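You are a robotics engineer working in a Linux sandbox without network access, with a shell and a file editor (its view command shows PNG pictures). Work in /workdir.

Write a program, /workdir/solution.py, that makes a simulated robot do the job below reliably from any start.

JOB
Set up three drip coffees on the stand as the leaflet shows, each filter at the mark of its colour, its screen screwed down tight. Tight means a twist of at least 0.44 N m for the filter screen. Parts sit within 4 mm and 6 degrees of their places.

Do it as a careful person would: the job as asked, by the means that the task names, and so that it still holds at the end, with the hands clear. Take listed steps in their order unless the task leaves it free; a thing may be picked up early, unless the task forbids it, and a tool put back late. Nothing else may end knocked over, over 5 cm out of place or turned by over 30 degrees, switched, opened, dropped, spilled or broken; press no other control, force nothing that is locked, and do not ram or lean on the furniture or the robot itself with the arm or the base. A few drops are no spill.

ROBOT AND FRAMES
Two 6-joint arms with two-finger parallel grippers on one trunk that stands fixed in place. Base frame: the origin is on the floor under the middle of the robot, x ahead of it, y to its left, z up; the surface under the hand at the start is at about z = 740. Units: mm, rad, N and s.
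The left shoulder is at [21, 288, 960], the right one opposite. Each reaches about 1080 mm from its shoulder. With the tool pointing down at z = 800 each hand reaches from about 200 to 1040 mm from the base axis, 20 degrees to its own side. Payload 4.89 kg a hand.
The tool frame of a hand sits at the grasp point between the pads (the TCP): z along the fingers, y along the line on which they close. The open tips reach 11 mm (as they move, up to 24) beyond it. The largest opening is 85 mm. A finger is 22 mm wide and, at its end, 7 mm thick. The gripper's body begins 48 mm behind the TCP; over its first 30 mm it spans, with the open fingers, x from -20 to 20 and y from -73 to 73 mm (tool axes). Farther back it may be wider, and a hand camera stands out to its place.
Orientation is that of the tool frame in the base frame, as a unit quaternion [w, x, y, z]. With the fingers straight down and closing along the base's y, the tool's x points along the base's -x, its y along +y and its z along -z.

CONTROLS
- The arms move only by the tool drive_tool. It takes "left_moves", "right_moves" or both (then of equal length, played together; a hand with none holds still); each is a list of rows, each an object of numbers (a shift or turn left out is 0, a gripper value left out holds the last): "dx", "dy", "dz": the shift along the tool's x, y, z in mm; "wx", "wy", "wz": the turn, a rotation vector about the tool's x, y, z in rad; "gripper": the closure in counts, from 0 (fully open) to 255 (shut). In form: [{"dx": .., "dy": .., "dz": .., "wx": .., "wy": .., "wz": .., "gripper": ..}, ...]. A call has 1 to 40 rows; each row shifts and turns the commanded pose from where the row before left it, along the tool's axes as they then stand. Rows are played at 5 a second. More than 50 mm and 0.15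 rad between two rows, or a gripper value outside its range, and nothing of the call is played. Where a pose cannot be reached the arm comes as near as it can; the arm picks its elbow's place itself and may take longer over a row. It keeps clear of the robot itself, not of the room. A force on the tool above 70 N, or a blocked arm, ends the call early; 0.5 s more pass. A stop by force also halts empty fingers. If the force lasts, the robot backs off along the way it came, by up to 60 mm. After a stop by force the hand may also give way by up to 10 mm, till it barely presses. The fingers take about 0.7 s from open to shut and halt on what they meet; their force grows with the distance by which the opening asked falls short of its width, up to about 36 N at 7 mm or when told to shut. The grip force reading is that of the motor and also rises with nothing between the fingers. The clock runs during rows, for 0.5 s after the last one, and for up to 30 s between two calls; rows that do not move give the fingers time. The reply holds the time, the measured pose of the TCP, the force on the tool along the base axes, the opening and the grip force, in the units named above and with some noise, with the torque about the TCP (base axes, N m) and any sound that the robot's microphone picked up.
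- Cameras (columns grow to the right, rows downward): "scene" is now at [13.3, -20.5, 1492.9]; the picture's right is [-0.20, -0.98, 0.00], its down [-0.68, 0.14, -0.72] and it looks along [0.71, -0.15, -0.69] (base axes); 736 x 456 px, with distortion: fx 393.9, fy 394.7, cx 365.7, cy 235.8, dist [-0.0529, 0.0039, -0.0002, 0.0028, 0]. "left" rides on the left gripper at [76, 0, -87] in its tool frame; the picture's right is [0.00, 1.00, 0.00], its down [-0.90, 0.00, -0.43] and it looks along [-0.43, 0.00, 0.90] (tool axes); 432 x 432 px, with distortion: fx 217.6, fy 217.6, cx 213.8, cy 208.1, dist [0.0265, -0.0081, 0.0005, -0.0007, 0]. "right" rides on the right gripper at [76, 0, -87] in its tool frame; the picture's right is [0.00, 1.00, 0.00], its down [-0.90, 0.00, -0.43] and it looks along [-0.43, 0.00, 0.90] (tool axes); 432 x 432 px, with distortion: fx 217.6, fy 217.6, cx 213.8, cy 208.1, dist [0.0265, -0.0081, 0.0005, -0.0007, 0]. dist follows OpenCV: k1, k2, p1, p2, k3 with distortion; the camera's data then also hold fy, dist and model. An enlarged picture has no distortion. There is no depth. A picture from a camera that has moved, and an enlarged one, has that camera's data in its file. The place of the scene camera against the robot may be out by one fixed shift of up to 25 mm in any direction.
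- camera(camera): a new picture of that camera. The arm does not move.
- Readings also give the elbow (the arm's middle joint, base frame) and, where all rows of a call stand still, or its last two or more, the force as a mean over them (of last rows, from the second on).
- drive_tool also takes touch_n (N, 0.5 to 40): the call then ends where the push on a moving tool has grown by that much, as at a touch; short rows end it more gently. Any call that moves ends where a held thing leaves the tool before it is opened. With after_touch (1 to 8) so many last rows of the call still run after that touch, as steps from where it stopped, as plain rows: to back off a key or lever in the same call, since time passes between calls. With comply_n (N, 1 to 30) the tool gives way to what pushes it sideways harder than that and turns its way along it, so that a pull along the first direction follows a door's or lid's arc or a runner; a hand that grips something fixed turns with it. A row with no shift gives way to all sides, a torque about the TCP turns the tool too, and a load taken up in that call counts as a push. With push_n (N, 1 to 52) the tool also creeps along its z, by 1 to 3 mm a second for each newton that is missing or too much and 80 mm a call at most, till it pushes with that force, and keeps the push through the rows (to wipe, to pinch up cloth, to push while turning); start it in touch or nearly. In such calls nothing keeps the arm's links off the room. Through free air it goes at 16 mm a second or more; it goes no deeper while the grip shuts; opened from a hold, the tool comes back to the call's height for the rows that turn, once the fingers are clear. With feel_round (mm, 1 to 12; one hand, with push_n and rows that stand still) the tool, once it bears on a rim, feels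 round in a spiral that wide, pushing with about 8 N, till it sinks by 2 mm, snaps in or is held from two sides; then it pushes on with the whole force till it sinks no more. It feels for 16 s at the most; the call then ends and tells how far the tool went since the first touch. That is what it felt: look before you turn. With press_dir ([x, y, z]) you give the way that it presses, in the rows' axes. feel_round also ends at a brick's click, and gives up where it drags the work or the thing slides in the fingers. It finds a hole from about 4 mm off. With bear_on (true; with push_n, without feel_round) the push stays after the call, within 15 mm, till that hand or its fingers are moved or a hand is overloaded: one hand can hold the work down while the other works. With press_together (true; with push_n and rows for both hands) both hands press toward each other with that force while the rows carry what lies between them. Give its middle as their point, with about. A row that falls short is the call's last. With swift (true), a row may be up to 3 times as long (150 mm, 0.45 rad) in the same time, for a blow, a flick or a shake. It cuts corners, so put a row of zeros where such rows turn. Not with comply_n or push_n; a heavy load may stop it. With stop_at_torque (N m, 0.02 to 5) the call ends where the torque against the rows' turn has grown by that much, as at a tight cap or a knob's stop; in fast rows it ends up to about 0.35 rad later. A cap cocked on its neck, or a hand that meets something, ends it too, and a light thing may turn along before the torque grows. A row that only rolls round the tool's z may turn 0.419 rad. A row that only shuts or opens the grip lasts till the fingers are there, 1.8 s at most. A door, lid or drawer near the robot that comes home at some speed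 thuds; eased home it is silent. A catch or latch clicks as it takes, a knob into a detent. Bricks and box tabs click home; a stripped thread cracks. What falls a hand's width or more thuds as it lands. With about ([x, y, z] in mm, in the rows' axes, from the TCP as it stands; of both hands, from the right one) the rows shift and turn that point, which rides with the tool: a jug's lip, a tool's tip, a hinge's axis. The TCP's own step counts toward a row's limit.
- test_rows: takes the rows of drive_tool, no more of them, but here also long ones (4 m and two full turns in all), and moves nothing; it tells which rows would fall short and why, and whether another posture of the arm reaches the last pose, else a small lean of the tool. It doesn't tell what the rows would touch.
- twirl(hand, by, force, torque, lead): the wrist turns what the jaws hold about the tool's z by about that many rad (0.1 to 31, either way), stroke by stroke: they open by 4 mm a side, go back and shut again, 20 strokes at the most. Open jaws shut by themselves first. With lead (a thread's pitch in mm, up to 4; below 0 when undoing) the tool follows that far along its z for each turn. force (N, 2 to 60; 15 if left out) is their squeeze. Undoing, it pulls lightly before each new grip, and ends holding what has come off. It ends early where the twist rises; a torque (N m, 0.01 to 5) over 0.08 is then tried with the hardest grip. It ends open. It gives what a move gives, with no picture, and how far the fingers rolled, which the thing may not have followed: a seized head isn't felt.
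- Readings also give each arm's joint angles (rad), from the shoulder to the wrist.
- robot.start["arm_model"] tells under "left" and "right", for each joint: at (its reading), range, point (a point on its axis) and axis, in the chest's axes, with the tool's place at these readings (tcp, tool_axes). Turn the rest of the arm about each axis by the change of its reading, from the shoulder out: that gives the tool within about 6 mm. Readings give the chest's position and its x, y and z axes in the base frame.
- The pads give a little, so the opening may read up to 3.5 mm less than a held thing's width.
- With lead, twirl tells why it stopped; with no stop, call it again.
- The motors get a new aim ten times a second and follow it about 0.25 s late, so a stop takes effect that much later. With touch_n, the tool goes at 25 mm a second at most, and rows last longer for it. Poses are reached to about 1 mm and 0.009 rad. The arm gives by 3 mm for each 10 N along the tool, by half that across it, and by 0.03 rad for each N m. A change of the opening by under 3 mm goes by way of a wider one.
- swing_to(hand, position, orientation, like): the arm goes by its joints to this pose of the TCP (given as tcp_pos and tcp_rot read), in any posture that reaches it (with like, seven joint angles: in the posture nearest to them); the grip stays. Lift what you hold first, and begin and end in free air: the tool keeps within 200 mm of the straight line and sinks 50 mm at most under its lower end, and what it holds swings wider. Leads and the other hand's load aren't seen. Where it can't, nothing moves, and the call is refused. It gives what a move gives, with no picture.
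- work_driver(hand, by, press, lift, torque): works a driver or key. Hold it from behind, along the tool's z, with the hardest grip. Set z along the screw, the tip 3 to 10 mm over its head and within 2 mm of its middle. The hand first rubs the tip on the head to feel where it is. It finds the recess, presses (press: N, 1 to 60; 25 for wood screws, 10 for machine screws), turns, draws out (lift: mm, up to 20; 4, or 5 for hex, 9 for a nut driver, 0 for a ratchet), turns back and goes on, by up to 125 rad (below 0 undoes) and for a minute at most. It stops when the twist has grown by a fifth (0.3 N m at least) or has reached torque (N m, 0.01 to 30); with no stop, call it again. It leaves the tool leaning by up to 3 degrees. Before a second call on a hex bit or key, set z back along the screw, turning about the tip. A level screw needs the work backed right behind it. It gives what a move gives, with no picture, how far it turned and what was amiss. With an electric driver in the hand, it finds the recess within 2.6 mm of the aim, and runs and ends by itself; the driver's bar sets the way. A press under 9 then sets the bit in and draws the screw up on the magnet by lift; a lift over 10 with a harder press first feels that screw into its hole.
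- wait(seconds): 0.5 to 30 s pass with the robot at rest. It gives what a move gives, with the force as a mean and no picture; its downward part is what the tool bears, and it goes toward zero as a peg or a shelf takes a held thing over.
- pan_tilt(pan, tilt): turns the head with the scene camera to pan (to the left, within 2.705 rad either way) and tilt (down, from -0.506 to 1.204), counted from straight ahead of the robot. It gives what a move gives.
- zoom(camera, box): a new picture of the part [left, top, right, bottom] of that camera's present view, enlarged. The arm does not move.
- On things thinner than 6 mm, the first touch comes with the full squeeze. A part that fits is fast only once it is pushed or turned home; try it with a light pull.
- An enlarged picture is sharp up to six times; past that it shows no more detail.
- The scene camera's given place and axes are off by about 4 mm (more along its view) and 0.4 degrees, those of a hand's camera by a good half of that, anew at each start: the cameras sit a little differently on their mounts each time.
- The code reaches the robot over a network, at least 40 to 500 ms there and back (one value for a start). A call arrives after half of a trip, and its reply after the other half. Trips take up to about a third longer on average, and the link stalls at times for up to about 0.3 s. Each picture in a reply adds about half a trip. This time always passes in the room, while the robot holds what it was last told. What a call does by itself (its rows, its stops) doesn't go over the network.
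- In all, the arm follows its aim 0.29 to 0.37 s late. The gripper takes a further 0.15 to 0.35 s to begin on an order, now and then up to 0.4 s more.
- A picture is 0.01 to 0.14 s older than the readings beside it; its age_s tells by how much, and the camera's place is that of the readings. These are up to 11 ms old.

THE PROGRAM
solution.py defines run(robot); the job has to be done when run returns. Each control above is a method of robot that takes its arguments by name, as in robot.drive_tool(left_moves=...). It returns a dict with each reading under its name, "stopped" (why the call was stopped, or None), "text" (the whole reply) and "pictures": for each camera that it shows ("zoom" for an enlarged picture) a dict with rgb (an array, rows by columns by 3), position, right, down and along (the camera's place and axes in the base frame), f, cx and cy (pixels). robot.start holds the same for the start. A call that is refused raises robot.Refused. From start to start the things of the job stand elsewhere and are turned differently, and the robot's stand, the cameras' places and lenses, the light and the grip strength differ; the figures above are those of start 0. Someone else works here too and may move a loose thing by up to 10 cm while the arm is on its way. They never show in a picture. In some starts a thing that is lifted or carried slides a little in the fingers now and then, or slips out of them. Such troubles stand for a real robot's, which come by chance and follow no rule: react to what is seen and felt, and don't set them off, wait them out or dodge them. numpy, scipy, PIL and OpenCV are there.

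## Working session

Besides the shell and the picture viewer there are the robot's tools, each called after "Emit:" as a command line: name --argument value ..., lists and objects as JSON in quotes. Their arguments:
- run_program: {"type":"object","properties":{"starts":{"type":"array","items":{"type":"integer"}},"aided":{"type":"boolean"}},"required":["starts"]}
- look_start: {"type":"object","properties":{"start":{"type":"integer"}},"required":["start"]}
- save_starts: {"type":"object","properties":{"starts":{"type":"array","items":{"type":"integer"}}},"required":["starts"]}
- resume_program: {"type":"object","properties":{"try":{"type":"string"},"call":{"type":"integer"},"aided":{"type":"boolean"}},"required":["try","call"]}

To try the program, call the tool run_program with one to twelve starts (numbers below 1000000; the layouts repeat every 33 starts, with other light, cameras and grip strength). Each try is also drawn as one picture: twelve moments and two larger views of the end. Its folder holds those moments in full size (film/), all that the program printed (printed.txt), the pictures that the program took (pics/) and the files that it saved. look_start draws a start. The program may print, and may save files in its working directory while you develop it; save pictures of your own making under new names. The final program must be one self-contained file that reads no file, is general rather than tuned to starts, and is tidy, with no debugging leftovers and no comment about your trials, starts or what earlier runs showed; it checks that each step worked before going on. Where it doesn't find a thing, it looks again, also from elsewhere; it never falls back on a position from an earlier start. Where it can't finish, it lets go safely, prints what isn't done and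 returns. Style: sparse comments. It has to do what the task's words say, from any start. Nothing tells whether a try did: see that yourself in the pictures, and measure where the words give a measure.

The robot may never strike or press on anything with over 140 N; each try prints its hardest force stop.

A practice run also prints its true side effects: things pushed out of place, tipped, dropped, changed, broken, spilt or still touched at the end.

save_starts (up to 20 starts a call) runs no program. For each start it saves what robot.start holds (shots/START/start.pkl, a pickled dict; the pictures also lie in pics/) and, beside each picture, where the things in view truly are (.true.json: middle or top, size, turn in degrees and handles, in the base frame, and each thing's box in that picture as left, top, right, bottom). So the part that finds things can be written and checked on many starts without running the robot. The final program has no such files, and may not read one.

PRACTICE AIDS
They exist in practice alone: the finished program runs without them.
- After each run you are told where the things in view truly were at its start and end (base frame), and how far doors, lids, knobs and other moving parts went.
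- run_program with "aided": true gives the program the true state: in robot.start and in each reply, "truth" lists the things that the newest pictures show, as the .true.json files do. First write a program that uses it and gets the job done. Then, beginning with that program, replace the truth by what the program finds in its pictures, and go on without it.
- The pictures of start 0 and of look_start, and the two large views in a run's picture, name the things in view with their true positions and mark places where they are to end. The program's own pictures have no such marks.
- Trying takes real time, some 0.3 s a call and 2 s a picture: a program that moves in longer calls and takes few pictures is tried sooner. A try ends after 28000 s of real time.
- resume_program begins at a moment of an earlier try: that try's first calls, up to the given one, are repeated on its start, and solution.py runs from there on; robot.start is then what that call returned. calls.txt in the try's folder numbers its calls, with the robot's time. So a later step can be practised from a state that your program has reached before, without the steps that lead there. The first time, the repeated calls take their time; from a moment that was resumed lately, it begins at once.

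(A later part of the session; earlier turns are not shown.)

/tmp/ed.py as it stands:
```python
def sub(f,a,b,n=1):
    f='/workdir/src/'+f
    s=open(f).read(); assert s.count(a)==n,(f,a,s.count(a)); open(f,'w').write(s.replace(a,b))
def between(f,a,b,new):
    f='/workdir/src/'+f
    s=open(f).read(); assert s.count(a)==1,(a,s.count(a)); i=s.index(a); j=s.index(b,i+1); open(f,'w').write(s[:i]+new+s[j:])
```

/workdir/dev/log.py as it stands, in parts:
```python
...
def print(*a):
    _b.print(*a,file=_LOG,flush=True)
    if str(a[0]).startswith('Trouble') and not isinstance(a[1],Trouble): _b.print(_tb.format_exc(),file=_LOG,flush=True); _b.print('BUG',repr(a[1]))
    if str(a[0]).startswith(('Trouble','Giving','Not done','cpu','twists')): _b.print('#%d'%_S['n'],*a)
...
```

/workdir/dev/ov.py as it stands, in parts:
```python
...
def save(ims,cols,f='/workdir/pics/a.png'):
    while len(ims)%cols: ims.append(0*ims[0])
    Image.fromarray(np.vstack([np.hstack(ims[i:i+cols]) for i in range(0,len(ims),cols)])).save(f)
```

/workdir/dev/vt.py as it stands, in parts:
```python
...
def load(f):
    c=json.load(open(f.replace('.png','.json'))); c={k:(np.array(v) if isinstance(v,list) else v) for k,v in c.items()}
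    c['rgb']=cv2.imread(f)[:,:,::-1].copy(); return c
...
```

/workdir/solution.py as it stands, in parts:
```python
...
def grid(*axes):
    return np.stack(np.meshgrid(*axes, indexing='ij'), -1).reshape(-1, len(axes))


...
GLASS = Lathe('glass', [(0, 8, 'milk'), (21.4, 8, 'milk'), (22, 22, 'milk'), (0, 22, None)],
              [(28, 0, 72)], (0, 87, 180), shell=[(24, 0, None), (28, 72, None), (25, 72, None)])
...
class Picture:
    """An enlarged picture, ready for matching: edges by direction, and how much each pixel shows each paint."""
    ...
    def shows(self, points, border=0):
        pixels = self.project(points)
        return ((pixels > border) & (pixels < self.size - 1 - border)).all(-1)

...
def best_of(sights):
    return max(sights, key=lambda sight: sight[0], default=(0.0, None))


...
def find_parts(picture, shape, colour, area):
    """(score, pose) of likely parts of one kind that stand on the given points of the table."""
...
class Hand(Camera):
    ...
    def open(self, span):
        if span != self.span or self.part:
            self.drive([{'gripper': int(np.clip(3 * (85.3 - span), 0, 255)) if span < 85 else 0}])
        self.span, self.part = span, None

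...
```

Emit:
run_program --starts '[32,64,66,67,71,76,84,86,90,92,95,96]'

```text
start 32: the program ran to its end; ended at 1297 s after 780 calls; force stops 0; side effects: none; picture: runs/032_start32/film.png
truly, at the start (base frame, mm): coffee stand middle [805.0, -100.0, 752.0], turned -7.0 degrees; milk glass middle [1002.0, 379.0, 776.0], turned -79.0 degrees; red drip saucer middle [1100.0, 254.0, 749.0], turned 135.0 degrees; red filter cup middle [965.0, -565.0, 769.0], turned -120.0 degrees; red filter lid middle [848.0, -631.0, 758.0], turned -114.0 degrees; milk glass middle [1060.0, 138.0, 776.0], turned 25.0 degrees; gold drip saucer middle [709.0, 119.0, 757.0], turned -18.0 degrees; gold filter cup middle [949.0, -395.0, 771.0], turned 61.0 degrees; gold filter lid middle [715.0, -527.0, 766.0], turned -170.0 degrees; milk glass middle [874.0, 57.0, 784.0], turned -93.0 degrees; blue drip saucer middle [697.0, 263.0, 757.0], turned 94.0 degrees; blue filter cup middle [692.0, -336.0, 773.0], turned -18.0 degrees; blue filter lid middle [790.0, -314.0, 766.0], turned 104.0 degrees; filter screen middle [866.0, -219.0, 761.0], turned 43.0 degrees; filter screen middle [787.0, -437.0, 769.0], turned -98.0 degrees; filter screen middle [866.0, -538.0, 769.0], turned -107.0 degrees
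truly, at the end (base frame, mm): coffee stand middle [786.0, -101.0, 752.0], turned 10.0 degrees; milk glass middle [877.0, -75.0, 788.0], turned -110.0 degrees; red drip saucer middle [692.0, -110.0, 827.0], turned 130.0 degrees; red filter cup middle [691.0, -111.0, 852.0], turned -76.0 degrees; red filter lid middle [691.0, -109.0, 889.0], turned -70.0 degrees; milk glass middle [692.0, -109.0, 788.0], turned -6.0 degrees; gold drip saucer middle [784.0, -92.0, 827.0], turned -53.0 degrees; gold filter cup middle [783.0, -93.0, 852.0], turned 85.0 degrees; gold filter lid middle [784.0, -94.0, 889.0], turned -138.0 degrees; milk glass middle [785.0, -92.0, 788.0], turned -112.0 degrees; blue drip saucer middle [877.0, -76.0, 827.0], turned 78.0 degrees; blue filter cup middle [877.0, -77.0, 852.0], turned -2.0 degrees; blue filter lid middle [876.0, -76.0, 889.0], turned 119.0 degrees; filter screen middle [691.0, -111.0, 866.0], turned 57.0 degrees
Well 1 is set up, its screen tightened with 0.56 N m.
Well 2 is set up, its screen tightened with 0.61 N m.
Well 3 is set up, its screen tightened with 0.57 N m.

start 64: the program ran to its end; ended at 1325 s after 739 calls; force stops 0; side effects: none; picture: runs/032_start64/film.png
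truly, at the start (base frame, mm): coffee stand middle [825.0, -70.0, 752.0], turned -90.0 degrees; milk glass middle [1012.0, 255.0, 776.0], turned -137.0 degrees; red drip saucer middle [765.0, 245.0, 757.0], turned -90.0 degrees; red filter cup middle [759.0, -597.0, 765.0], turned 117.0 degrees; red filter lid middle [906.0, -406.0, 766.0], turned -86.0 degrees; milk glass middle [859.0, 477.0, 776.0], turned 14.0 degrees; gold drip saucer middle [751.0, 362.0, 757.0], turned 17.0 degrees; gold filter cup middle [685.0, -116.0, 765.0], turned 129.0 degrees; gold filter lid middle [647.0, -334.0, 758.0], turned 61.0 degrees; milk glass middle [836.0, 137.0, 784.0], turned -15.0 degrees; blue drip saucer middle [687.0, -10.0, 749.0], turned -93.0 degrees; blue filter cup middle [881.0, -578.0, 765.0], turned 112.0 degrees; blue filter lid middle [736.0, -498.0, 766.0], turned -97.0 degrees; filter screen middle [811.0, -253.0, 769.0], turned 19.0 degrees; filter screen middle [821.0, -352.0, 769.0], turned -1.0 degrees; filter screen middle [898.0, -496.0, 769.0], turned -40.0 degrees
truly, at the end (base frame, mm): coffee stand middle [825.0, -70.0, 752.0], turned -90.0 degrees; milk glass middle [833.0, 25.0, 788.0], turned -151.0 degrees; red drip saucer middle [832.0, 26.0, 827.0], turned -105.0 degrees; red filter cup middle [832.0, 25.0, 852.0], turned 162.0 degrees; red filter lid middle [833.0, 26.0, 889.0], turned -55.0 degrees; milk glass middle [834.0, -163.0, 788.0], turned -33.0 degrees; gold drip saucer middle [834.0, -68.0, 827.0], turned 16.0 degrees; gold filter cup middle [834.0, -69.0, 852.0], turned 129.0 degrees; gold filter lid middle [834.0, -70.0, 889.0], turned 76.0 degrees; milk glass middle [833.0, -69.0, 788.0], turned -30.0 degrees;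 blue drip saucer middle [833.0, -163.0, 827.0], turned -110.0 degrees; blue filter cup middle [833.0, -162.0, 852.0], turned 142.0 degrees; blue filter lid middle [833.0, -162.0, 889.0], turned -66.0 degrees; filter screen middle [833.0, -162.0, 866.0], turned 36.0 degrees; filter screen middle [832.0, 25.0, 866.0], turned 35.0 degrees
Well 1 is set up, its screen tightened with 0.59 N m.
Well 2 is set up, its screen tightened with 0.59 N m.
Well 3 is set up, its screen tightened with 0.57 N m.

start 66: the program ran to its end; ended at 1365 s after 676 calls; force stops 0; side effects: none; picture: runs/032_start66/film.png
truly, at the start (base frame, mm): coffee stand middle [817.0, -193.0, 752.0], turned 0.0 degrees; milk glass middle [957.0, 295.0, 781.0], turned 177.0 degrees; red drip saucer middle [673.0, 214.0, 756.0], turned -101.0 degrees; red filter cup middle [997.0, -469.0, 765.0], turned -100.0 degrees; red filter lid middle [633.0, -302.0, 758.0], turned 63.0 degrees; milk glass middle [920.0, 199.0, 784.0], turned -130.0 degrees; gold drip saucer middle [693.0, -26.0, 749.0], turned 126.0 degrees; gold filter cup middle [1090.0, -517.0, 765.0], turned -63.0 degrees; gold filter lid middle [852.0, -412.0, 766.0], turned 165.0 degrees; milk glass middle [908.0, 98.0, 784.0], turned 109.0 degrees; blue drip saucer middle [775.0, 103.0, 757.0], turned -171.0 degrees; blue filter cup middle [949.0, -348.0, 772.0], turned -90.0 degrees; blue filter lid middle [906.0, -66.0, 758.0], turned 36.0 degrees; filter screen middle [754.0, -365.0, 769.0], turned -166.0 degrees; filter screen middle [818.0, -501.0, 769.0], turned -89.0 degrees; filter screen middle [834.0, -660.0, 761.0], turned -152.0 degrees
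truly, at the end (base frame, mm): coffee stand middle [808.0, -183.0, 752.0], turned 9.0 degrees; milk glass middle [899.0, -159.0, 788.0], turned 132.0 degrees; red drip saucer middle [713.0, -189.0, 827.0], turned -104.0 degrees; red filter cup middle [712.0, -189.0, 852.0], turned -88.0 degrees; red filter lid middle [713.0, -190.0, 889.0], turned 79.0 degrees; milk glass middle [807.0, -175.0, 788.0], turned -147.0 degrees; gold drip saucer middle [806.0, -175.0, 827.0], turned 109.0 degrees; gold filter cup middle [805.0, -175.0, 852.0], turned -34.0 degrees; gold filter lid middle [806.0, -175.0, 889.0], turned 179.0 degrees; milk glass middle [714.0, -189.0, 788.0], turned 76.0 degrees; blue drip saucer middle [899.0, -160.0, 827.0], turned 174.0 degrees; blue filter cup middle [898.0, -160.0, 852.0], turned -76.0 degrees; blue filter lid middle [900.0, -161.0, 889.0], turned 34.0 degrees; filter screen middle [898.0, -160.0, 866.0], turned -152.0 degrees
Well 1 is set up, its screen tightened with 0.61 N m.
Well 2 is set up, its screen tightened with 0.60 N m.
Well 3 is set up, its screen tightened with 0.65 N m.

start 67: the program ran to its end; ended at 1419 s after 801 calls; force stops 0; side effects: none; picture: runs/032_start67/film.png
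truly, at the start (base frame, mm): coffee stand middle [827.0, -67.0, 752.0], turned 39.0 degrees; milk glass middle [962.0, 333.0, 784.0], turned -32.0 degrees; red drip saucer middle [815.0, 245.0, 757.0], turned -90.0 degrees; red filter cup middle [1003.0, -499.0, 770.0], turned 86.0 degrees; red filter lid middle [741.0, -440.0, 766.0], turned 33.0 degrees; milk glass middle [1032.0, 456.0, 776.0], turned -135.0 degrees; gold drip saucer middle [899.0, 135.0, 757.0], turned 129.0 degrees; gold filter cup middle [1074.0, -369.0, 765.0], turned -112.0 degrees; gold filter lid middle [830.0, -594.0, 758.0], turned -24.0 degrees; milk glass middle [693.0, 183.0, 776.0], turned 102.0 degrees; blue drip saucer middle [755.0, 434.0, 752.0], turned -90.0 degrees; blue filter cup middle [961.0, -344.0, 773.0], turned -94.0 degrees; blue filter lid middle [718.0, -300.0, 763.0], turned 0.0 degrees; filter screen middle [832.0, -321.0, 769.0], turned -174.0 degrees; filter screen middle [858.0, -383.0, 769.0], turned -89.0 degrees; filter screen middle [846.0, -444.0, 769.0], turned 95.0 degrees
truly, at the end (base frame, mm): coffee stand middle [787.0, -77.0, 752.0], turned 48.0 degrees; milk glass middle [780.0, -70.0, 788.0], turned -68.0 degrees; red drip saucer middle [718.0, -141.0, 827.0], turned -90.0 degrees; red filter cup middle [718.0, -142.0, 852.0], turned 114.0 degrees; red filter lid middle [717.0, -142.0, 889.0], turned 50.0 degrees; milk glass middle [718.0, -140.0, 788.0], turned -166.0 degrees; gold drip saucer middle [781.0, -71.0, 827.0], turned 107.0 degrees; gold filter cup middle [781.0, -71.0, 852.0], turned -87.0 degrees; gold filter lid middle [781.0, -71.0, 889.0], turned 19.0 degrees; milk glass middle [845.0, -1.0, 788.0], turned 87.0 degrees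; blue drip saucer middle [844.0, 0.0, 827.0], turned -122.0 degrees; blue filter cup middle [844.0, -1.0, 852.0], turned -80.0 degrees; blue filter lid middle [844.0, -2.0, 889.0], turned 15.0 degrees; filter screen middle [781.0, -71.0, 866.0], turned -165.0 degrees; filter screen middle [718.0, -142.0, 866.0], turned -67.0 degrees
Trouble: stopped in row 9 (right hand): the held thing left the tool; the commanded pose is now the measured one
Well 1 is set up, its screen tightened with 0.61 N m.
Well 2 is set up, its screen tightened with 0.60 N m.
Well 3 is set up, its screen tightened with 0.61 N m.

start 71: the program ran to its end; ended at 1247 s after 754 calls; force stops 0; side effects: none; picture: runs/032_start71/film.png
truly, at the start (base frame, mm): coffee stand middle [796.0, -75.0, 752.0], turned 137.0 degrees; milk glass middle [757.0, 456.0, 776.0], turned -117.0 degrees; red drip saucer middle [815.0, 245.0, 757.0], turned -90.0 degrees; red filter cup middle [908.0, -489.0, 773.0], turned -96.0 degrees; red filter lid middle [815.0, -456.0, 766.0], turned -7.0 degrees; milk glass middle [899.0, 458.0, 776.0], turned -57.0 degrees; gold drip saucer middle [952.0, 274.0, 757.0], turned -120.0 degrees; gold filter cup middle [940.0, -297.0, 773.0], turned 102.0 degrees; gold filter lid middle [697.0, -331.0, 758.0], turned 68.0 degrees; milk glass middle [917.0, 162.0, 784.0], turned 125.0 degrees; blue drip saucer middle [704.0, 279.0, 750.0], turned -51.0 degrees; blue filter cup middle [707.0, -536.0, 765.0], turned 130.0 degrees; blue filter lid middle [1047.0, -377.0, 758.0], turned 7.0 degrees; filter screen middle [837.0, -314.0, 769.0], turned 162.0 degrees; filter screen middle [904.0, -397.0, 769.0], turned 141.0 degrees; filter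 screen middle [897.0, -573.0, 761.0], turned 109.0 degrees
truly, at the end (base frame, mm): coffee stand middle [797.0, -125.0, 752.0], turned -178.0 degrees; milk glass middle [892.0, -129.0, 788.0], turned -148.0 degrees; red drip saucer middle [891.0, -129.0, 827.0], turned -108.0 degrees; red filter cup middle [891.0, -130.0, 852.0], turned -68.0 degrees; red filter lid middle [892.0, -129.0, 889.0], turned 21.0 degrees; milk glass middle [703.0, -135.0, 788.0], turned -102.0 degrees; gold drip saucer middle [797.0, -131.0, 827.0], turned -153.0 degrees; gold filter cup middle [797.0, -133.0, 852.0], turned 112.0 degrees; gold filter lid middle [796.0, -133.0, 889.0], turned 84.0 degrees; milk glass middle [798.0, -132.0, 788.0], turned 109.0 degrees; blue drip saucer middle [703.0, -136.0, 827.0], turned -45.0 degrees; blue filter cup middle [704.0, -136.0, 852.0], turned 164.0 degrees; blue filter lid middle [704.0, -136.0, 889.0], turned 23.0 degrees; filter screen middle [891.0, -130.0, 866.0], turned 174.0 degrees; filter screen middle [797.0, -133.0, 866.0], turned 162.0 degrees
Well 1 is set up, its screen tightened with 0.60 N m.
Well 2 is set up, its screen tightened with 0.63 N m.
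Well 3 is set up, its screen tightened with 0.59 N m.

start 76: the program ran to its end; ended at 1430 s after 713 calls; force stops 0; side effects: none; picture: runs/032_start76/film.png
truly, at the start (base frame, mm): coffee stand middle [860.0, -46.0, 752.0], turned -165.0 degrees; milk glass middle [940.0, 330.0, 784.0], turned -90.0 degrees; red drip saucer middle [820.0, 225.0, 757.0], turned -90.0 degrees; red filter cup middle [1008.0, -513.0, 770.0], turned 79.0 degrees; red filter lid middle [699.0, -327.0, 758.0], turned 87.0 degrees; milk glass middle [993.0, 253.0, 784.0], turned 18.0 degrees; gold drip saucer middle [722.0, 327.0, 750.0], turned -172.0 degrees; gold filter cup middle [855.0, -287.0, 773.0], turned 10.0 degrees; gold filter lid middle [725.0, -503.0, 763.0], turned 88.0 degrees; milk glass middle [819.0, 104.0, 784.0], turned -86.0 degrees; blue drip saucer middle [957.0, 451.0, 749.0], turned 13.0 degrees; blue filter cup middle [1004.0, -370.0, 770.0], turned 156.0 degrees; blue filter lid middle [719.0, -206.0, 761.0], turned 37.0 degrees; filter screen middle [874.0, -178.0, 761.0], turned -169.0 degrees; filter screen middle [865.0, -385.0, 769.0], turned -90.0 degrees; filter screen middle [879.0, -514.0, 769.0], turned -96.0 degrees
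truly, at the end (base frame, mm): coffee stand middle [780.0, -85.0, 752.0], turned -174.0 degrees; milk glass middle [688.0, -102.0, 788.0], turned -121.0 degrees; red drip saucer middle [875.0, -84.0, 827.0], turned -90.0 degrees; red filter cup middle [874.0, -85.0, 852.0], turned 109.0 degrees; red filter lid middle [874.0, -84.0, 889.0], turned 103.0 degrees; milk glass middle [876.0, -83.0, 788.0], turned 2.0 degrees; gold drip saucer middle [781.0, -93.0, 827.0], turned 38.0 degrees; gold filter cup middle [780.0, -94.0, 852.0], turned 24.0 degrees; gold filter lid middle [781.0, -95.0, 889.0], turned 119.0 degrees; milk glass middle [781.0, -92.0, 788.0], turned -102.0 degrees; blue drip saucer middle [687.0, -102.0, 827.0], turned -34.0 degrees; blue filter cup middle [687.0, -103.0, 852.0], turned -174.0 degrees; blue filter lid middle [686.0, -103.0, 889.0], turned 49.0 degrees; filter screen middle [687.0, -103.0, 866.0], turned -154.0 degrees; filter screen middle [874.0, -85.0, 866.0], turned -67.0 degrees
Well 1 is set up, its screen tightened with 0.61 N m.
Well 2 is set up, its screen tightened with 0.64 N m.
Well 3 is set up, its screen tightened with 0.57 N m.

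start 84: the program ran to its end; ended at 1721 s after 852 calls; force stops 0; side effects: none; picture: runs/032_start84/film.png
truly, at the start (base frame, mm): coffee stand middle [875.0, -70.0, 752.0], turned -90.0 degrees; milk glass middle [868.0, 467.0, 776.0], turned -121.0 degrees; red drip saucer middle [918.0, 161.0, 757.0], turned 89.0 degrees; red filter cup middle [771.0, -459.0, 773.0], turned 91.0 degrees; red filter lid middle [761.0, -145.0, 758.0], turned -87.0 degrees; milk glass middle [1120.0, 299.0, 776.0], turned 84.0 degrees; gold drip saucer middle [729.0, 244.0, 755.0], turned -21.0 degrees; gold filter cup middle [951.0, -280.0, 773.0], turned -90.0 degrees; gold filter lid middle [889.0, -368.0, 766.0], turned 155.0 degrees; milk glass middle [738.0, -16.0, 776.0], turned -45.0 degrees; blue drip saucer middle [690.0, 124.0, 749.0], turned -157.0 degrees; blue filter cup middle [1017.0, -403.0, 765.0], turned 0.0 degrees; blue filter lid middle [725.0, -339.0, 763.0], turned -174.0 degrees; filter screen middle [865.0, -280.0, 769.0], turned -90.0 degrees; filter screen middle [811.0, -359.0, 769.0], turned 174.0 degrees; filter screen middle [865.0, -490.0, 769.0], turned -90.0 degrees
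truly, at the end (base frame, mm): coffee stand middle [855.0, -70.0, 752.0], turned -81.0 degrees; milk glass middle [878.0, -161.0, 788.0], turned -166.0 degrees; red drip saucer middle [849.0, 26.0, 827.0], turned 65.0 degrees; red filter cup middle [849.0, 25.0, 852.0], turned 113.0 degrees; red filter lid middle [849.0, 25.0, 889.0], turned -85.0 degrees; milk glass middle [863.0, -67.0, 788.0], turned 84.0 degrees; gold drip saucer middle [863.0, -69.0, 827.0], turned -51.0 degrees; gold filter cup middle [863.0, -69.0, 852.0], turned -75.0 degrees; gold filter lid middle [864.0, -68.0, 889.0], turned 169.0 degrees; milk glass middle [849.0, 25.0, 788.0], turned -50.0 degrees; blue drip saucer middle [878.0, -161.0, 827.0], turned 172.0 degrees; blue filter cup middle [878.0, -161.0, 852.0], turned 17.0 degrees; blue filter lid middle [878.0, -161.0, 889.0], turned -160.0 degrees; filter screen middle [878.0, -161.0, 866.0], turned -75.0 degrees; filter screen middle [849.0, 25.0, 866.0], turned -158.0 degrees
Well 1 is set up, its screen tightened with 0.60 N m.
Well 2 is set up, its screen tightened with 0.60 N m.
Well 3 is set up, its screen tightened with 0.57 N m.

start 86: the program ran to its end; ended at 1558 s after 784 calls; force stops 0; side effects: none; picture: runs/032_start86/film.png
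truly, at the start (base frame, mm): coffee stand middle [875.0, -70.0, 752.0], turned -90.0 degrees; milk glass middle [1059.0, 358.0, 776.0], turned 19.0 degrees; red drip saucer middle [743.0, 175.0, 757.0], turned -137.0 degrees; red filter cup middle [870.0, -615.0, 765.0], turned 4.0 degrees; red filter lid middle [685.0, -249.0, 758.0], turned -154.0 degrees; milk glass middle [919.0, 282.0, 784.0], turned -166.0 degrees; gold drip saucer middle [709.0, -30.0, 749.0], turned 93.0 degrees; gold filter cup middle [961.0, -335.0, 773.0], turned 80.0 degrees; gold filter lid middle [784.0, -458.0, 766.0], turned -3.0 degrees; milk glass middle [971.0, 116.0, 784.0], turned 120.0 degrees; blue drip saucer middle [928.0, 438.0, 752.0], turned 130.0 degrees; blue filter cup middle [707.0, -541.0, 765.0], turned 92.0 degrees; blue filter lid middle [690.0, -140.0, 758.0], turned -131.0 degrees; filter screen middle [865.0, -280.0, 769.0], turned -90.0 degrees; filter screen middle [797.0, -378.0, 769.0], turned -118.0 degrees; filter screen middle [901.0, -427.0, 769.0], turned 36.0 degrees
truly, at the end (base frame, mm): coffee stand middle [846.0, -69.0, 752.0], turned -90.0 degrees; milk glass middle [854.0, 24.0, 788.0], turned 45.0 degrees; red drip saucer middle [853.0, 25.0, 827.0], turned -152.0 degrees; red filter cup middle [854.0, 25.0, 852.0], turned 49.0 degrees; red filter lid middle [854.0, 25.0, 889.0], turned -138.0 degrees; milk glass middle [854.0, -163.0, 788.0], turned 159.0 degrees; gold drip saucer middle [853.0, -68.0, 827.0], turned 93.0 degrees; gold filter cup middle [854.0, -69.0, 852.0], turned 95.0 degrees; gold filter lid middle [854.0, -69.0, 889.0], turned 28.0 degrees; milk glass middle [853.0, -68.0, 788.0], turned 104.0 degrees; blue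 drip saucer middle [853.0, -164.0, 827.0], turned 85.0 degrees; blue filter cup middle [853.0, -163.0, 852.0], turned 124.0 degrees; blue filter lid middle [854.0, -162.0, 889.0], turned -132.0 degrees; filter screen middle [854.0, -69.0, 866.0], turned -75.0 degrees; filter screen middle [854.0, 25.0, 866.0], turned -80.0 degrees; filter screen middle [853.0, -163.0, 866.0], turned 62.0 degrees
Trouble: the seat of the gold lid is not where it was
Well 1 is set up, its screen tightened with 0.61 N m.
Well 2 is set up, its screen tightened with 0.61 N m.
Well 3 is set up, its screen tightened with 0.61 N m.

start 90: the program ran to its end; ended at 2409 s after 1042 calls; force stops 0; side effects: none; picture: runs/032_start90/film.png
truly, at the start (base frame, mm): coffee stand middle [795.0, -118.0, 752.0], turned -176.0 degrees; milk glass middle [1029.0, 267.0, 776.0], turned 145.0 degrees; red drip saucer middle [765.0, 145.0, 757.0], turned -90.0 degrees; red filter cup middle [751.0, -459.0, 773.0], turned -148.0 degrees; red filter lid middle [831.0, -602.0, 766.0], turned -10.0 degrees; milk glass middle [665.0, 64.0, 780.0], turned 43.0 degrees; gold drip saucer middle [814.0, 260.0, 757.0], turned 114.0 degrees; gold filter cup middle [921.0, -380.0, 773.0], turned -90.0 degrees; gold filter lid middle [947.0, -581.0, 766.0], turned -30.0 degrees; milk glass middle [989.0, 151.0, 776.0], turned -171.0 degrees; blue drip saucer middle [907.0, 38.0, 757.0], turned 30.0 degrees; blue filter cup middle [844.0, -258.0, 765.0], turned 57.0 degrees; blue filter lid middle [621.0, -435.0, 758.0], turned 35.0 degrees; filter screen middle [740.0, -355.0, 769.0], turned 171.0 degrees; filter screen middle [887.0, -488.0, 769.0], turned 41.0 degrees;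 filter screen middle [659.0, -536.0, 761.0], turned 101.0 degrees
truly, at the end (base frame, mm): coffee stand middle [795.0, -117.0, 752.0], turned -176.0 degrees; milk glass middle [703.0, -130.0, 788.0], turned 113.0 degrees; red drip saucer middle [888.0, -118.0, 827.0], turned -112.0 degrees; red filter cup middle [889.0, -117.0, 852.0], turned -125.0 degrees; red filter lid middle [889.0, -118.0, 889.0], turned 19.0 degrees; milk glass middle [889.0, -117.0, 788.0], turned 22.0 degrees; gold drip saucer middle [796.0, -124.0, 827.0], turned 66.0 degrees; gold filter cup middle [796.0, -125.0, 852.0], turned -79.0 degrees; gold filter lid middle [795.0, -125.0, 889.0], turned 0.0 degrees; milk glass middle [796.0, -125.0, 788.0], turned 155.0 degrees; blue drip saucer middle [701.0, -130.0, 827.0], turned -45.0 degrees; blue filter cup middle [701.0, -131.0, 852.0], turned 72.0 degrees; blue filter lid middle [702.0, -131.0, 889.0], turned 71.0 degrees
Trouble: the glass is not where it was
Trouble: the glass is not where it was
Trouble: no free way for the glass
Trouble: no free way for the glass
Trouble: no free way for the glass
Trouble: no free way for the glass
Well 1 is set up, its screen tightened with 0.61 N m.
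Well 2 is set up, its screen tightened with 0.59 N m.
Well 3 is set up, its screen tightened with 0.62 N m.

start 92: the program ran to its end; ended at 1672 s after 908 calls; force stops 0; side effects: none; picture: runs/032_start92/film.png
truly, at the start (base frame, mm): coffee stand middle [873.0, -48.0, 752.0], turned 156.0 degrees; milk glass middle [974.0, 379.0, 784.0], turned -160.0 degrees; red drip saucer middle [1068.0, 261.0, 749.0], turned 36.0 degrees; red filter cup middle [1093.0, -530.0, 765.0], turned -109.0 degrees; red filter lid middle [722.0, -203.0, 761.0], turned 93.0 degrees; milk glass middle [756.0, 472.0, 776.0], turned 156.0 degrees; gold drip saucer middle [800.0, 130.0, 757.0], turned 114.0 degrees; gold filter cup middle [865.0, -369.0, 773.0], turned -27.0 degrees; gold filter lid middle [1080.0, -350.0, 758.0], turned -108.0 degrees; milk glass middle [698.0, 184.0, 776.0], turned -5.0 degrees; blue drip saucer middle [836.0, 297.0, 757.0], turned 153.0 degrees; blue filter cup middle [703.0, -382.0, 765.0], turned -68.0 degrees; blue filter lid middle [784.0, -474.0, 766.0], turned 166.0 degrees; filter screen middle [865.0, -280.0, 769.0], turned -90.0 degrees; filter screen middle [928.0, -467.0, 769.0], turned -102.0 degrees; filter screen middle [865.0, -490.0, 769.0], turned -90.0 degrees
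truly, at the end (base frame, mm): coffee stand middle [784.0, -99.0, 752.0], turned -177.0 degrees; milk glass middle [785.0, -106.0, 788.0], turned 170.0 degrees; red drip saucer middle [878.0, -101.0, 827.0], turned 5.0 degrees; red filter cup middle [879.0, -102.0, 852.0], turned -66.0 degrees; red filter lid middle [879.0, -102.0, 889.0], turned 93.0 degrees; milk glass middle [879.0, -100.0, 788.0], turned 125.0 degrees; gold drip saucer middle [784.0, -105.0, 827.0], turned 69.0 degrees; gold filter cup middle [785.0, -106.0, 852.0], turned -12.0 degrees; gold filter lid middle [785.0, -107.0, 889.0], turned -77.0 degrees; milk glass middle [692.0, -111.0, 788.0], turned -21.0 degrees; blue drip saucer middle [691.0, -111.0, 827.0], turned 123.0 degrees; blue filter cup middle [691.0, -112.0, 852.0], turned -38.0 degrees; blue filter lid middle [691.0, -112.0, 889.0], turned -164.0 degrees; filter screen middle [785.0, -106.0, 866.0], turned -74.0 degrees; filter screen middle [691.0, -112.0, 866.0], turned -65.0 degrees
Well 1 is set up, its screen tightened with 0.66 N m.
Well 2 is set up, its screen tightened with 0.60 N m.
Well 3 is set up, its screen tightened with 0.62 N m.

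start 95: the program ran to its end; ended at 2038 s after 1019 calls; force stops 0; side effects: none; picture: runs/032_start95/film.png
truly, at the start (base frame, mm): coffee stand middle [875.0, -70.0, 752.0], turned -90.0 degrees; milk glass middle [963.0, 324.0, 784.0], turned -31.0 degrees; red drip saucer middle [815.0, 245.0, 757.0], turned -90.0 degrees; red filter cup middle [780.0, -599.0, 765.0], turned -151.0 degrees; red filter lid middle [744.0, -159.0, 758.0], turned -142.0 degrees; milk glass middle [820.0, 139.0, 784.0], turned 11.0 degrees; gold drip saucer middle [723.0, 137.0, 754.0], turned 179.0 degrees; gold filter cup middle [666.0, -278.0, 765.0], turned -28.0 degrees; gold filter lid middle [949.0, -599.0, 758.0], turned 132.0 degrees; milk glass middle [701.0, 255.0, 776.0], turned 22.0 degrees; blue drip saucer middle [1075.0, 395.0, 749.0], turned 145.0 degrees; blue filter cup middle [967.0, -371.0, 773.0], turned 33.0 degrees; blue filter lid middle [735.0, 18.0, 758.0], turned -63.0 degrees; filter screen middle [928.0, -274.0, 769.0], turned -84.0 degrees; filter screen middle [731.0, -376.0, 767.0], turned 39.0 degrees; filter screen middle [874.0, -459.0, 769.0], turned 113.0 degrees
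truly, at the end (base frame, mm): coffee stand middle [856.0, -69.0, 752.0], turned -82.0 degrees; milk glass middle [877.0, -160.0, 788.0], turned -80.0 degrees; red drip saucer middle [851.0, 24.0, 827.0], turned -105.0 degrees; red filter cup middle [850.0, 25.0, 852.0], turned -104.0 degrees; red filter lid middle [851.0, 25.0, 889.0], turned -140.0 degrees; milk glass middle [863.0, -67.0, 788.0], turned -6.0 degrees; gold drip saucer middle [862.0, -67.0, 827.0], turned 132.0 degrees; gold filter cup middle [863.0, -68.0, 852.0], turned -13.0 degrees; gold filter lid middle [864.0, -68.0, 889.0], turned 162.0 degrees; milk glass middle [851.0, 24.0, 788.0], turned 7.0 degrees; blue drip saucer middle [876.0, -160.0, 827.0], turned 140.0 degrees; blue filter cup middle [875.0, -161.0, 852.0], turned 46.0 degrees; blue filter lid middle [875.0, -162.0, 889.0], turned -46.0 degrees; filter screen middle [875.0, -161.0, 866.0], turned -74.0 degrees
Trouble: a saucer is missing
Well 1 is set up, its screen tightened with 0.62 N m.
Well 2 is set up, its screen tightened with 0.56 N m.
Well 3 is set up, its screen tightened with 0.58 N m.

start 96: the program ran to its end; ended at 464 s after 172 calls; force stops 0; side effects: none; picture: runs/032_start96/film.png
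truly, at the start (base frame, mm): coffee stand middle [825.0, -70.0, 752.0], turned -90.0 degrees; milk glass middle [889.0, 318.0, 784.0], turned -44.0 degrees; red drip saucer middle [744.0, 236.0, 757.0], turned -60.0 degrees; red filter cup middle [852.0, -480.0, 773.0], turned 165.0 degrees; red filter lid middle [685.0, -100.0, 758.0], turned -65.0 degrees; gold drip saucer middle [665.0, 106.0, 751.0], turned -116.0 degrees; gold filter cup middle [901.0, -280.0, 773.0], turned -90.0 degrees; gold filter lid middle [636.0, -522.0, 758.0], turned -50.0 degrees; milk glass middle [682.0, -5.0, 776.0], turned -46.0 degrees; blue drip saucer middle [738.0, 433.0, 752.0], turned 1.0 degrees; blue filter cup middle [1010.0, -367.0, 765.0], turned -137.0 degrees; blue filter lid middle [760.0, -403.0, 766.0], turned -57.0 degrees; filter screen middle [819.0, -314.0, 769.0], turned -179.0 degrees; filter screen middle [846.0, -395.0, 769.0], turned -131.0 degrees; filter screen middle [754.0, -506.0, 769.0], turned -4.0 degrees; bamboo board middle [815.0, -385.0, 746.0], turned -90.0 degrees
truly, at the end (base frame, mm): coffee stand middle [825.0, -70.0, 752.0], turned -90.0 degrees; milk glass middle [833.0, -164.0, 788.0], turned -89.0 degrees; red drip saucer middle [744.0, 236.0, 757.0], turned -60.0 degrees; red filter cup middle [852.0, -480.0, 773.0], turned 165.0 degrees; red filter lid middle [685.0, -100.0, 758.0], turned -65.0 degrees; milk glass middle [1194.0, 180.0, 776.0], turned 170.0 degrees; gold drip saucer middle [665.0, 106.0, 751.0], turned -116.0 degrees; gold filter cup middle [901.0, -280.0, 773.0], turned -90.0 degrees; gold filter lid middle [636.0, -522.0, 758.0], turned -50.0 degrees; milk glass middle [832.0, 23.0, 788.0], turned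 -46.0 degrees; blue drip saucer middle [738.0, 433.0, 752.0], turned 1.0 degrees; blue filter cup middle [1010.0, -367.0, 765.0], turned -137.0 degrees; blue filter lid middle [760.0, -403.0, 766.0], turned -57.0 degrees; filter screen middle [819.0, -314.0, 769.0], turned -179.0 degrees; filter screen middle [846.0, -395.0, 769.0], turned -131.0 degrees; filter screen middle [754.0, -506.0, 769.0], turned -4.0 degrees
Trouble: there is no room or reach to move the glass
Trouble: there is no room or reach to move the glass
Trouble: there is no room or reach to move the glass
Trouble: there is no room or reach to move the glass
Trouble: there is no room or reach to move the glass
Trouble: there is no room or reach to move the glass
Trouble: there is no room or reach to move the glass
Giving up.
Not done at well 1: saucer, cup, screen, lid, screwing the screen tight
Not done at well 2: glass, saucer, cup, screen, lid, screwing the screen tight
Not done at well 3: saucer, cup, screen, lid, screwing the screen tight
```

View /workdir/runs/032_start96/film.png

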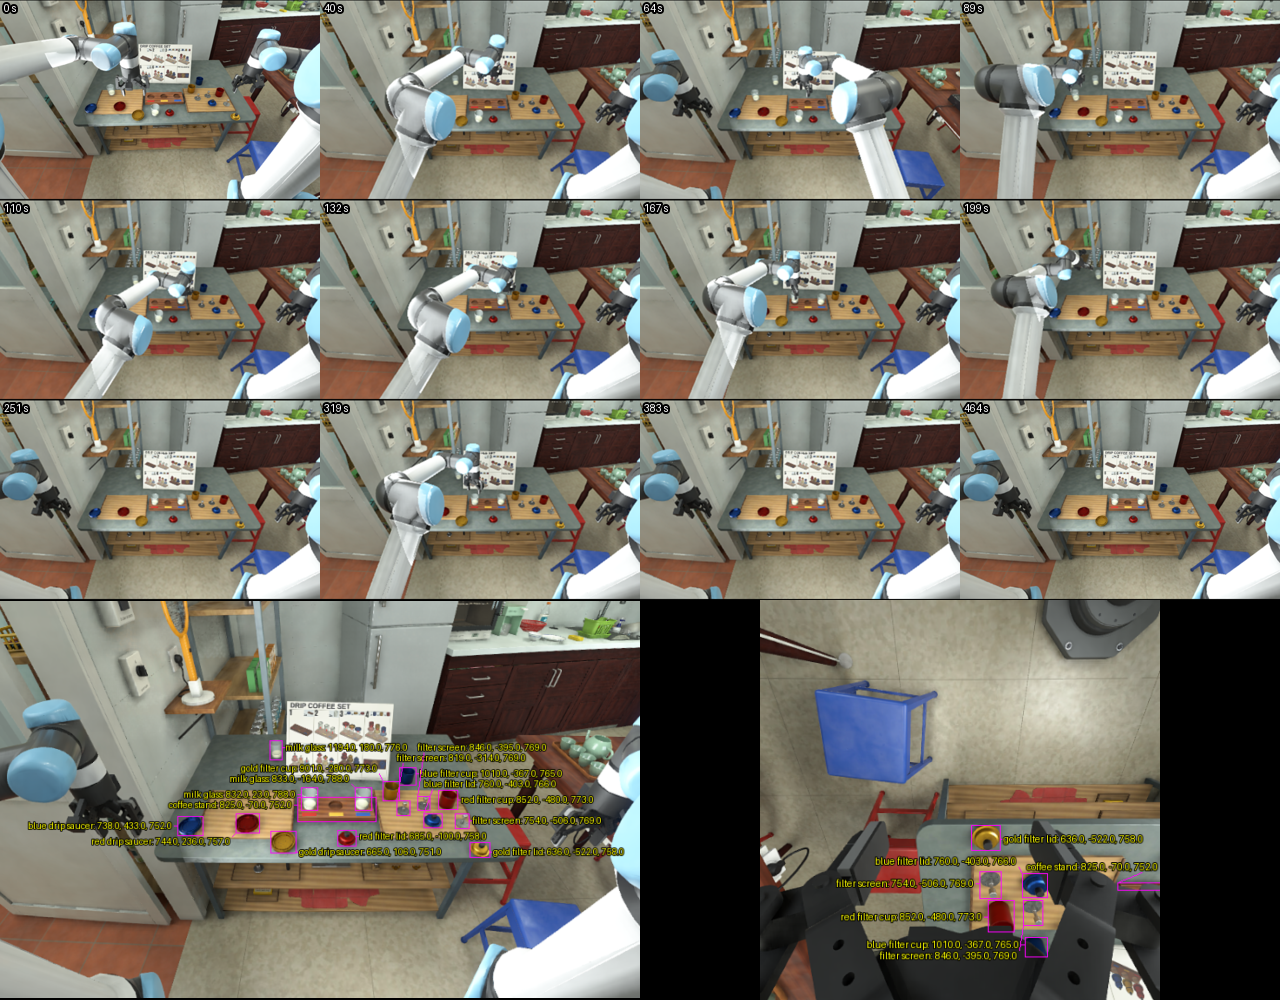

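```bash
cd /workdir; ls runs/032_start96/pics | grep png | head -50 | tr '\n' ' '; echo; cut -c1-110 runs/032_start96/calls.txt | sed -n 1,110p
```

```text
000_left.png 000_right.png 000_scene.png 005_zoom.png 006_zoom.png 007_zoom.png 008_zoom.png 012_zoom.png 014_zoom.png 017_zoom.png 021_zoom.png 025_zoom.png 028_zoom.png 030_zoom.png 033_zoom.png 038_zoom.png 040_zoom.png 048_zoom.png 049_zoom.png 051_zoom.png 070_zoom.png 076_zoom.png 077_zoom.png 084_zoom.png 085_zoom.png 088_zoom.png 094_zoom.png 113_zoom.png 116_zoom.png 124_zoom.png 125_zoom.png 126_zoom.png 127_zoom.png 130_zoom.png 133_zoom.png 137_zoom.png 138_zoom.png 139_zoom.png 140_zoom.png 143_zoom.png 147_zoom.png 151_zoom.png 152_zoom.png 153_zoom.png 154_zoom.png 158_zoom.png 162_zoom.png 167_zoom.png 168_zoom.png 169_zoom.png 
1 3.0 s drive_tool
2 4.9 s drive_tool
3 6.1 s pan_tilt
4 6.3 s zoom
5 6.7 s zoom
6 7.1 s zoom
7 7.5 s zoom
8 31.1 s drive_tool
9 32.2 s drive_tool
10 32.4 s zoom
11 35.1 s drive_tool
12 35.3 s zoom
13 39.6 s drive_tool
14 39.7 s zoom
15 48.7 s drive_tool
16 50.1 s drive_tool
17 50.2 s zoom
18 56.7 s drive_tool
19 60.7 s drive_tool
20 60.8 s zoom
21 64.0 s drive_tool
22 64.1 s zoom
23 67.5 s drive_tool
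24 67.6 s zoom
25 75.2 s drive_tool
26 75.3 s zoom
27 79.7 s drive_tool
28 83.9 s drive_tool
29 88.9 s drive_tool
30 89.1 s zoom
31 90.6 s zoom
32 92.9 s drive_tool
33 95.9 s drive_tool
34 98.1 s drive_tool
35 99.7 s drive_tool
36 103.7 s drive_tool
37 103.8 s zoom
38 105.6 s zoom
39 107.4 s drive_tool
40 107.5 s zoom
41 109.8 s drive_tool
42 111.0 s drive_tool
43 112.2 s drive_tool
44 113.4 s drive_tool
45 114.5 s drive_tool
46 115.8 s drive_tool
47 116.9 s drive_tool
48 119.5 s drive_tool
49 120.7 s drive_tool
50 121.8 s drive_tool
51 123.0 s drive_tool
52 124.2 s drive_tool
53 125.6 s drive_tool
54 127.0 s drive_tool
55 128.8 s drive_tool
56 128.9 s zoom
57 131.7 s drive_tool
58 140.5 s drive_tool
59 141.8 s drive_tool
60 142.0 s zoom
61 144.6 s zoom
62 147.3 s drive_tool
63 150.0 s drive_tool
64 152.2 s drive_tool
65 153.8 s drive_tool
66 156.2 s drive_tool
67 156.4 s zoom
68 158.1 s zoom
69 159.8 s drive_tool
70 160.0 s zoom
71 162.4 s drive_tool
72 163.8 s drive_tool
73 166.0 s drive_tool
74 167.3 s drive_tool
75 167.5 s zoom
76 169.8 s drive_tool
77 171.0 s drive_tool
78 172.2 s drive_tool
79 173.4 s drive_tool
80 174.6 s drive_tool
81 175.8 s drive_tool
82 177.0 s drive_tool
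83 178.2 s drive_tool
84 179.4 s drive_tool
85 180.6 s drive_tool
86 181.7 s drive_tool
87 182.9 s drive_tool
88 185.2 s drive_tool
89 186.4 s drive_tool
90 187.8 s drive_tool
91 189.6 s drive_tool
92 189.8 s zoom
93 192.5 s drive_tool
94 195.9 s drive_tool
95 196.0 s zoom
96 199.3 s drive_tool
97 201.4 s drive_tool
98 203.6 s drive_tool
99 210.8 s drive_tool
100 212.0 s pan_tilt
101 212.1 s zoom
102 212.6 s zoom
103 213.0 s zoom
104 213.4 s zoom
105 235.7 s drive_tool
106 235.8 s zoom
107 240.7 s drive_tool
108 244.7 s drive_tool
109 244.9 s zoom
110 250.5 s drive_tool
```

```bash
cd /workdir && cmp solution.py cand_032.py && export OMP_NUM_THREADS=1 OPENBLAS_NUM_THREADS=1 && cat > /tmp/g96.py <<'E'
import sys; sys.path.insert(0,'/workdir/dev')
from mock import *
from PIL import Image, ImageDraw
d=sys.argv[1]; ims=[]
for f in sorted(glob.glob(d+'/pics/*_zoom.png'))[:int(sys.argv[2])]:
    m=json.load(open(f[:-4]+'.json')); rgb=np.array(Image.open(f).convert('RGB'))
    P=Picture(dict(m,rgb=rgb))
    area=grid(np.arange(1040,1230,4),np.arange(100,420,4))
    if not P.shows(np.array([[1130,220,776.]]),5).any(): continue
    s=best_of(find_parts(P,GLASS,'tint',area))
    print(f[-12:],np.round(P.eye),'%.2f'%s[0],None if s[1] is None else np.round(s[1][:3]),flush=True)
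    im=Image.fromarray(rgb); im.thumbnail((420,300)); ImageDraw.Draw(im).text((3,3),f[-12:-9],fill=(255,255,0)); ims.append(im)
ims=ims[:9]; W=Image.new('RGB',(1260,300*((len(ims)+2)//3)))
for i,im in enumerate(ims): W.paste(im,(420*(i%3),300*(i//3)))
W.save('/tmp/g96.png')
E
python /tmp/g96.py runs/032_start96 34
```

```text
005_zoom.png [  18.    0. 1497.] 0.55 [1131.  206.  781.]
006_zoom.png [  18.    0. 1497.] 0.65 [1127.  204.  782.]
007_zoom.png [  18.    0. 1497.] 0.65 [1126.  204.  782.]
116_zoom.png [1050.  224.  970.] 0.70 [1197.  181.  775.]
124_zoom.png [  18.    0. 1497.] 0.52 [1225.  192.  781.]
125_zoom.png [  18.    0. 1497.] 0.65 [1220.  190.  782.]
126_zoom.png [  18.    0. 1497.] 0.58 [1220.  190.  782.]
137_zoom.png [  18.    0. 1497.] 0.53 [1225.  192.  781.]
138_zoom.png [  18.    0. 1497.] 0.65 [1220.  190.  782.]
```

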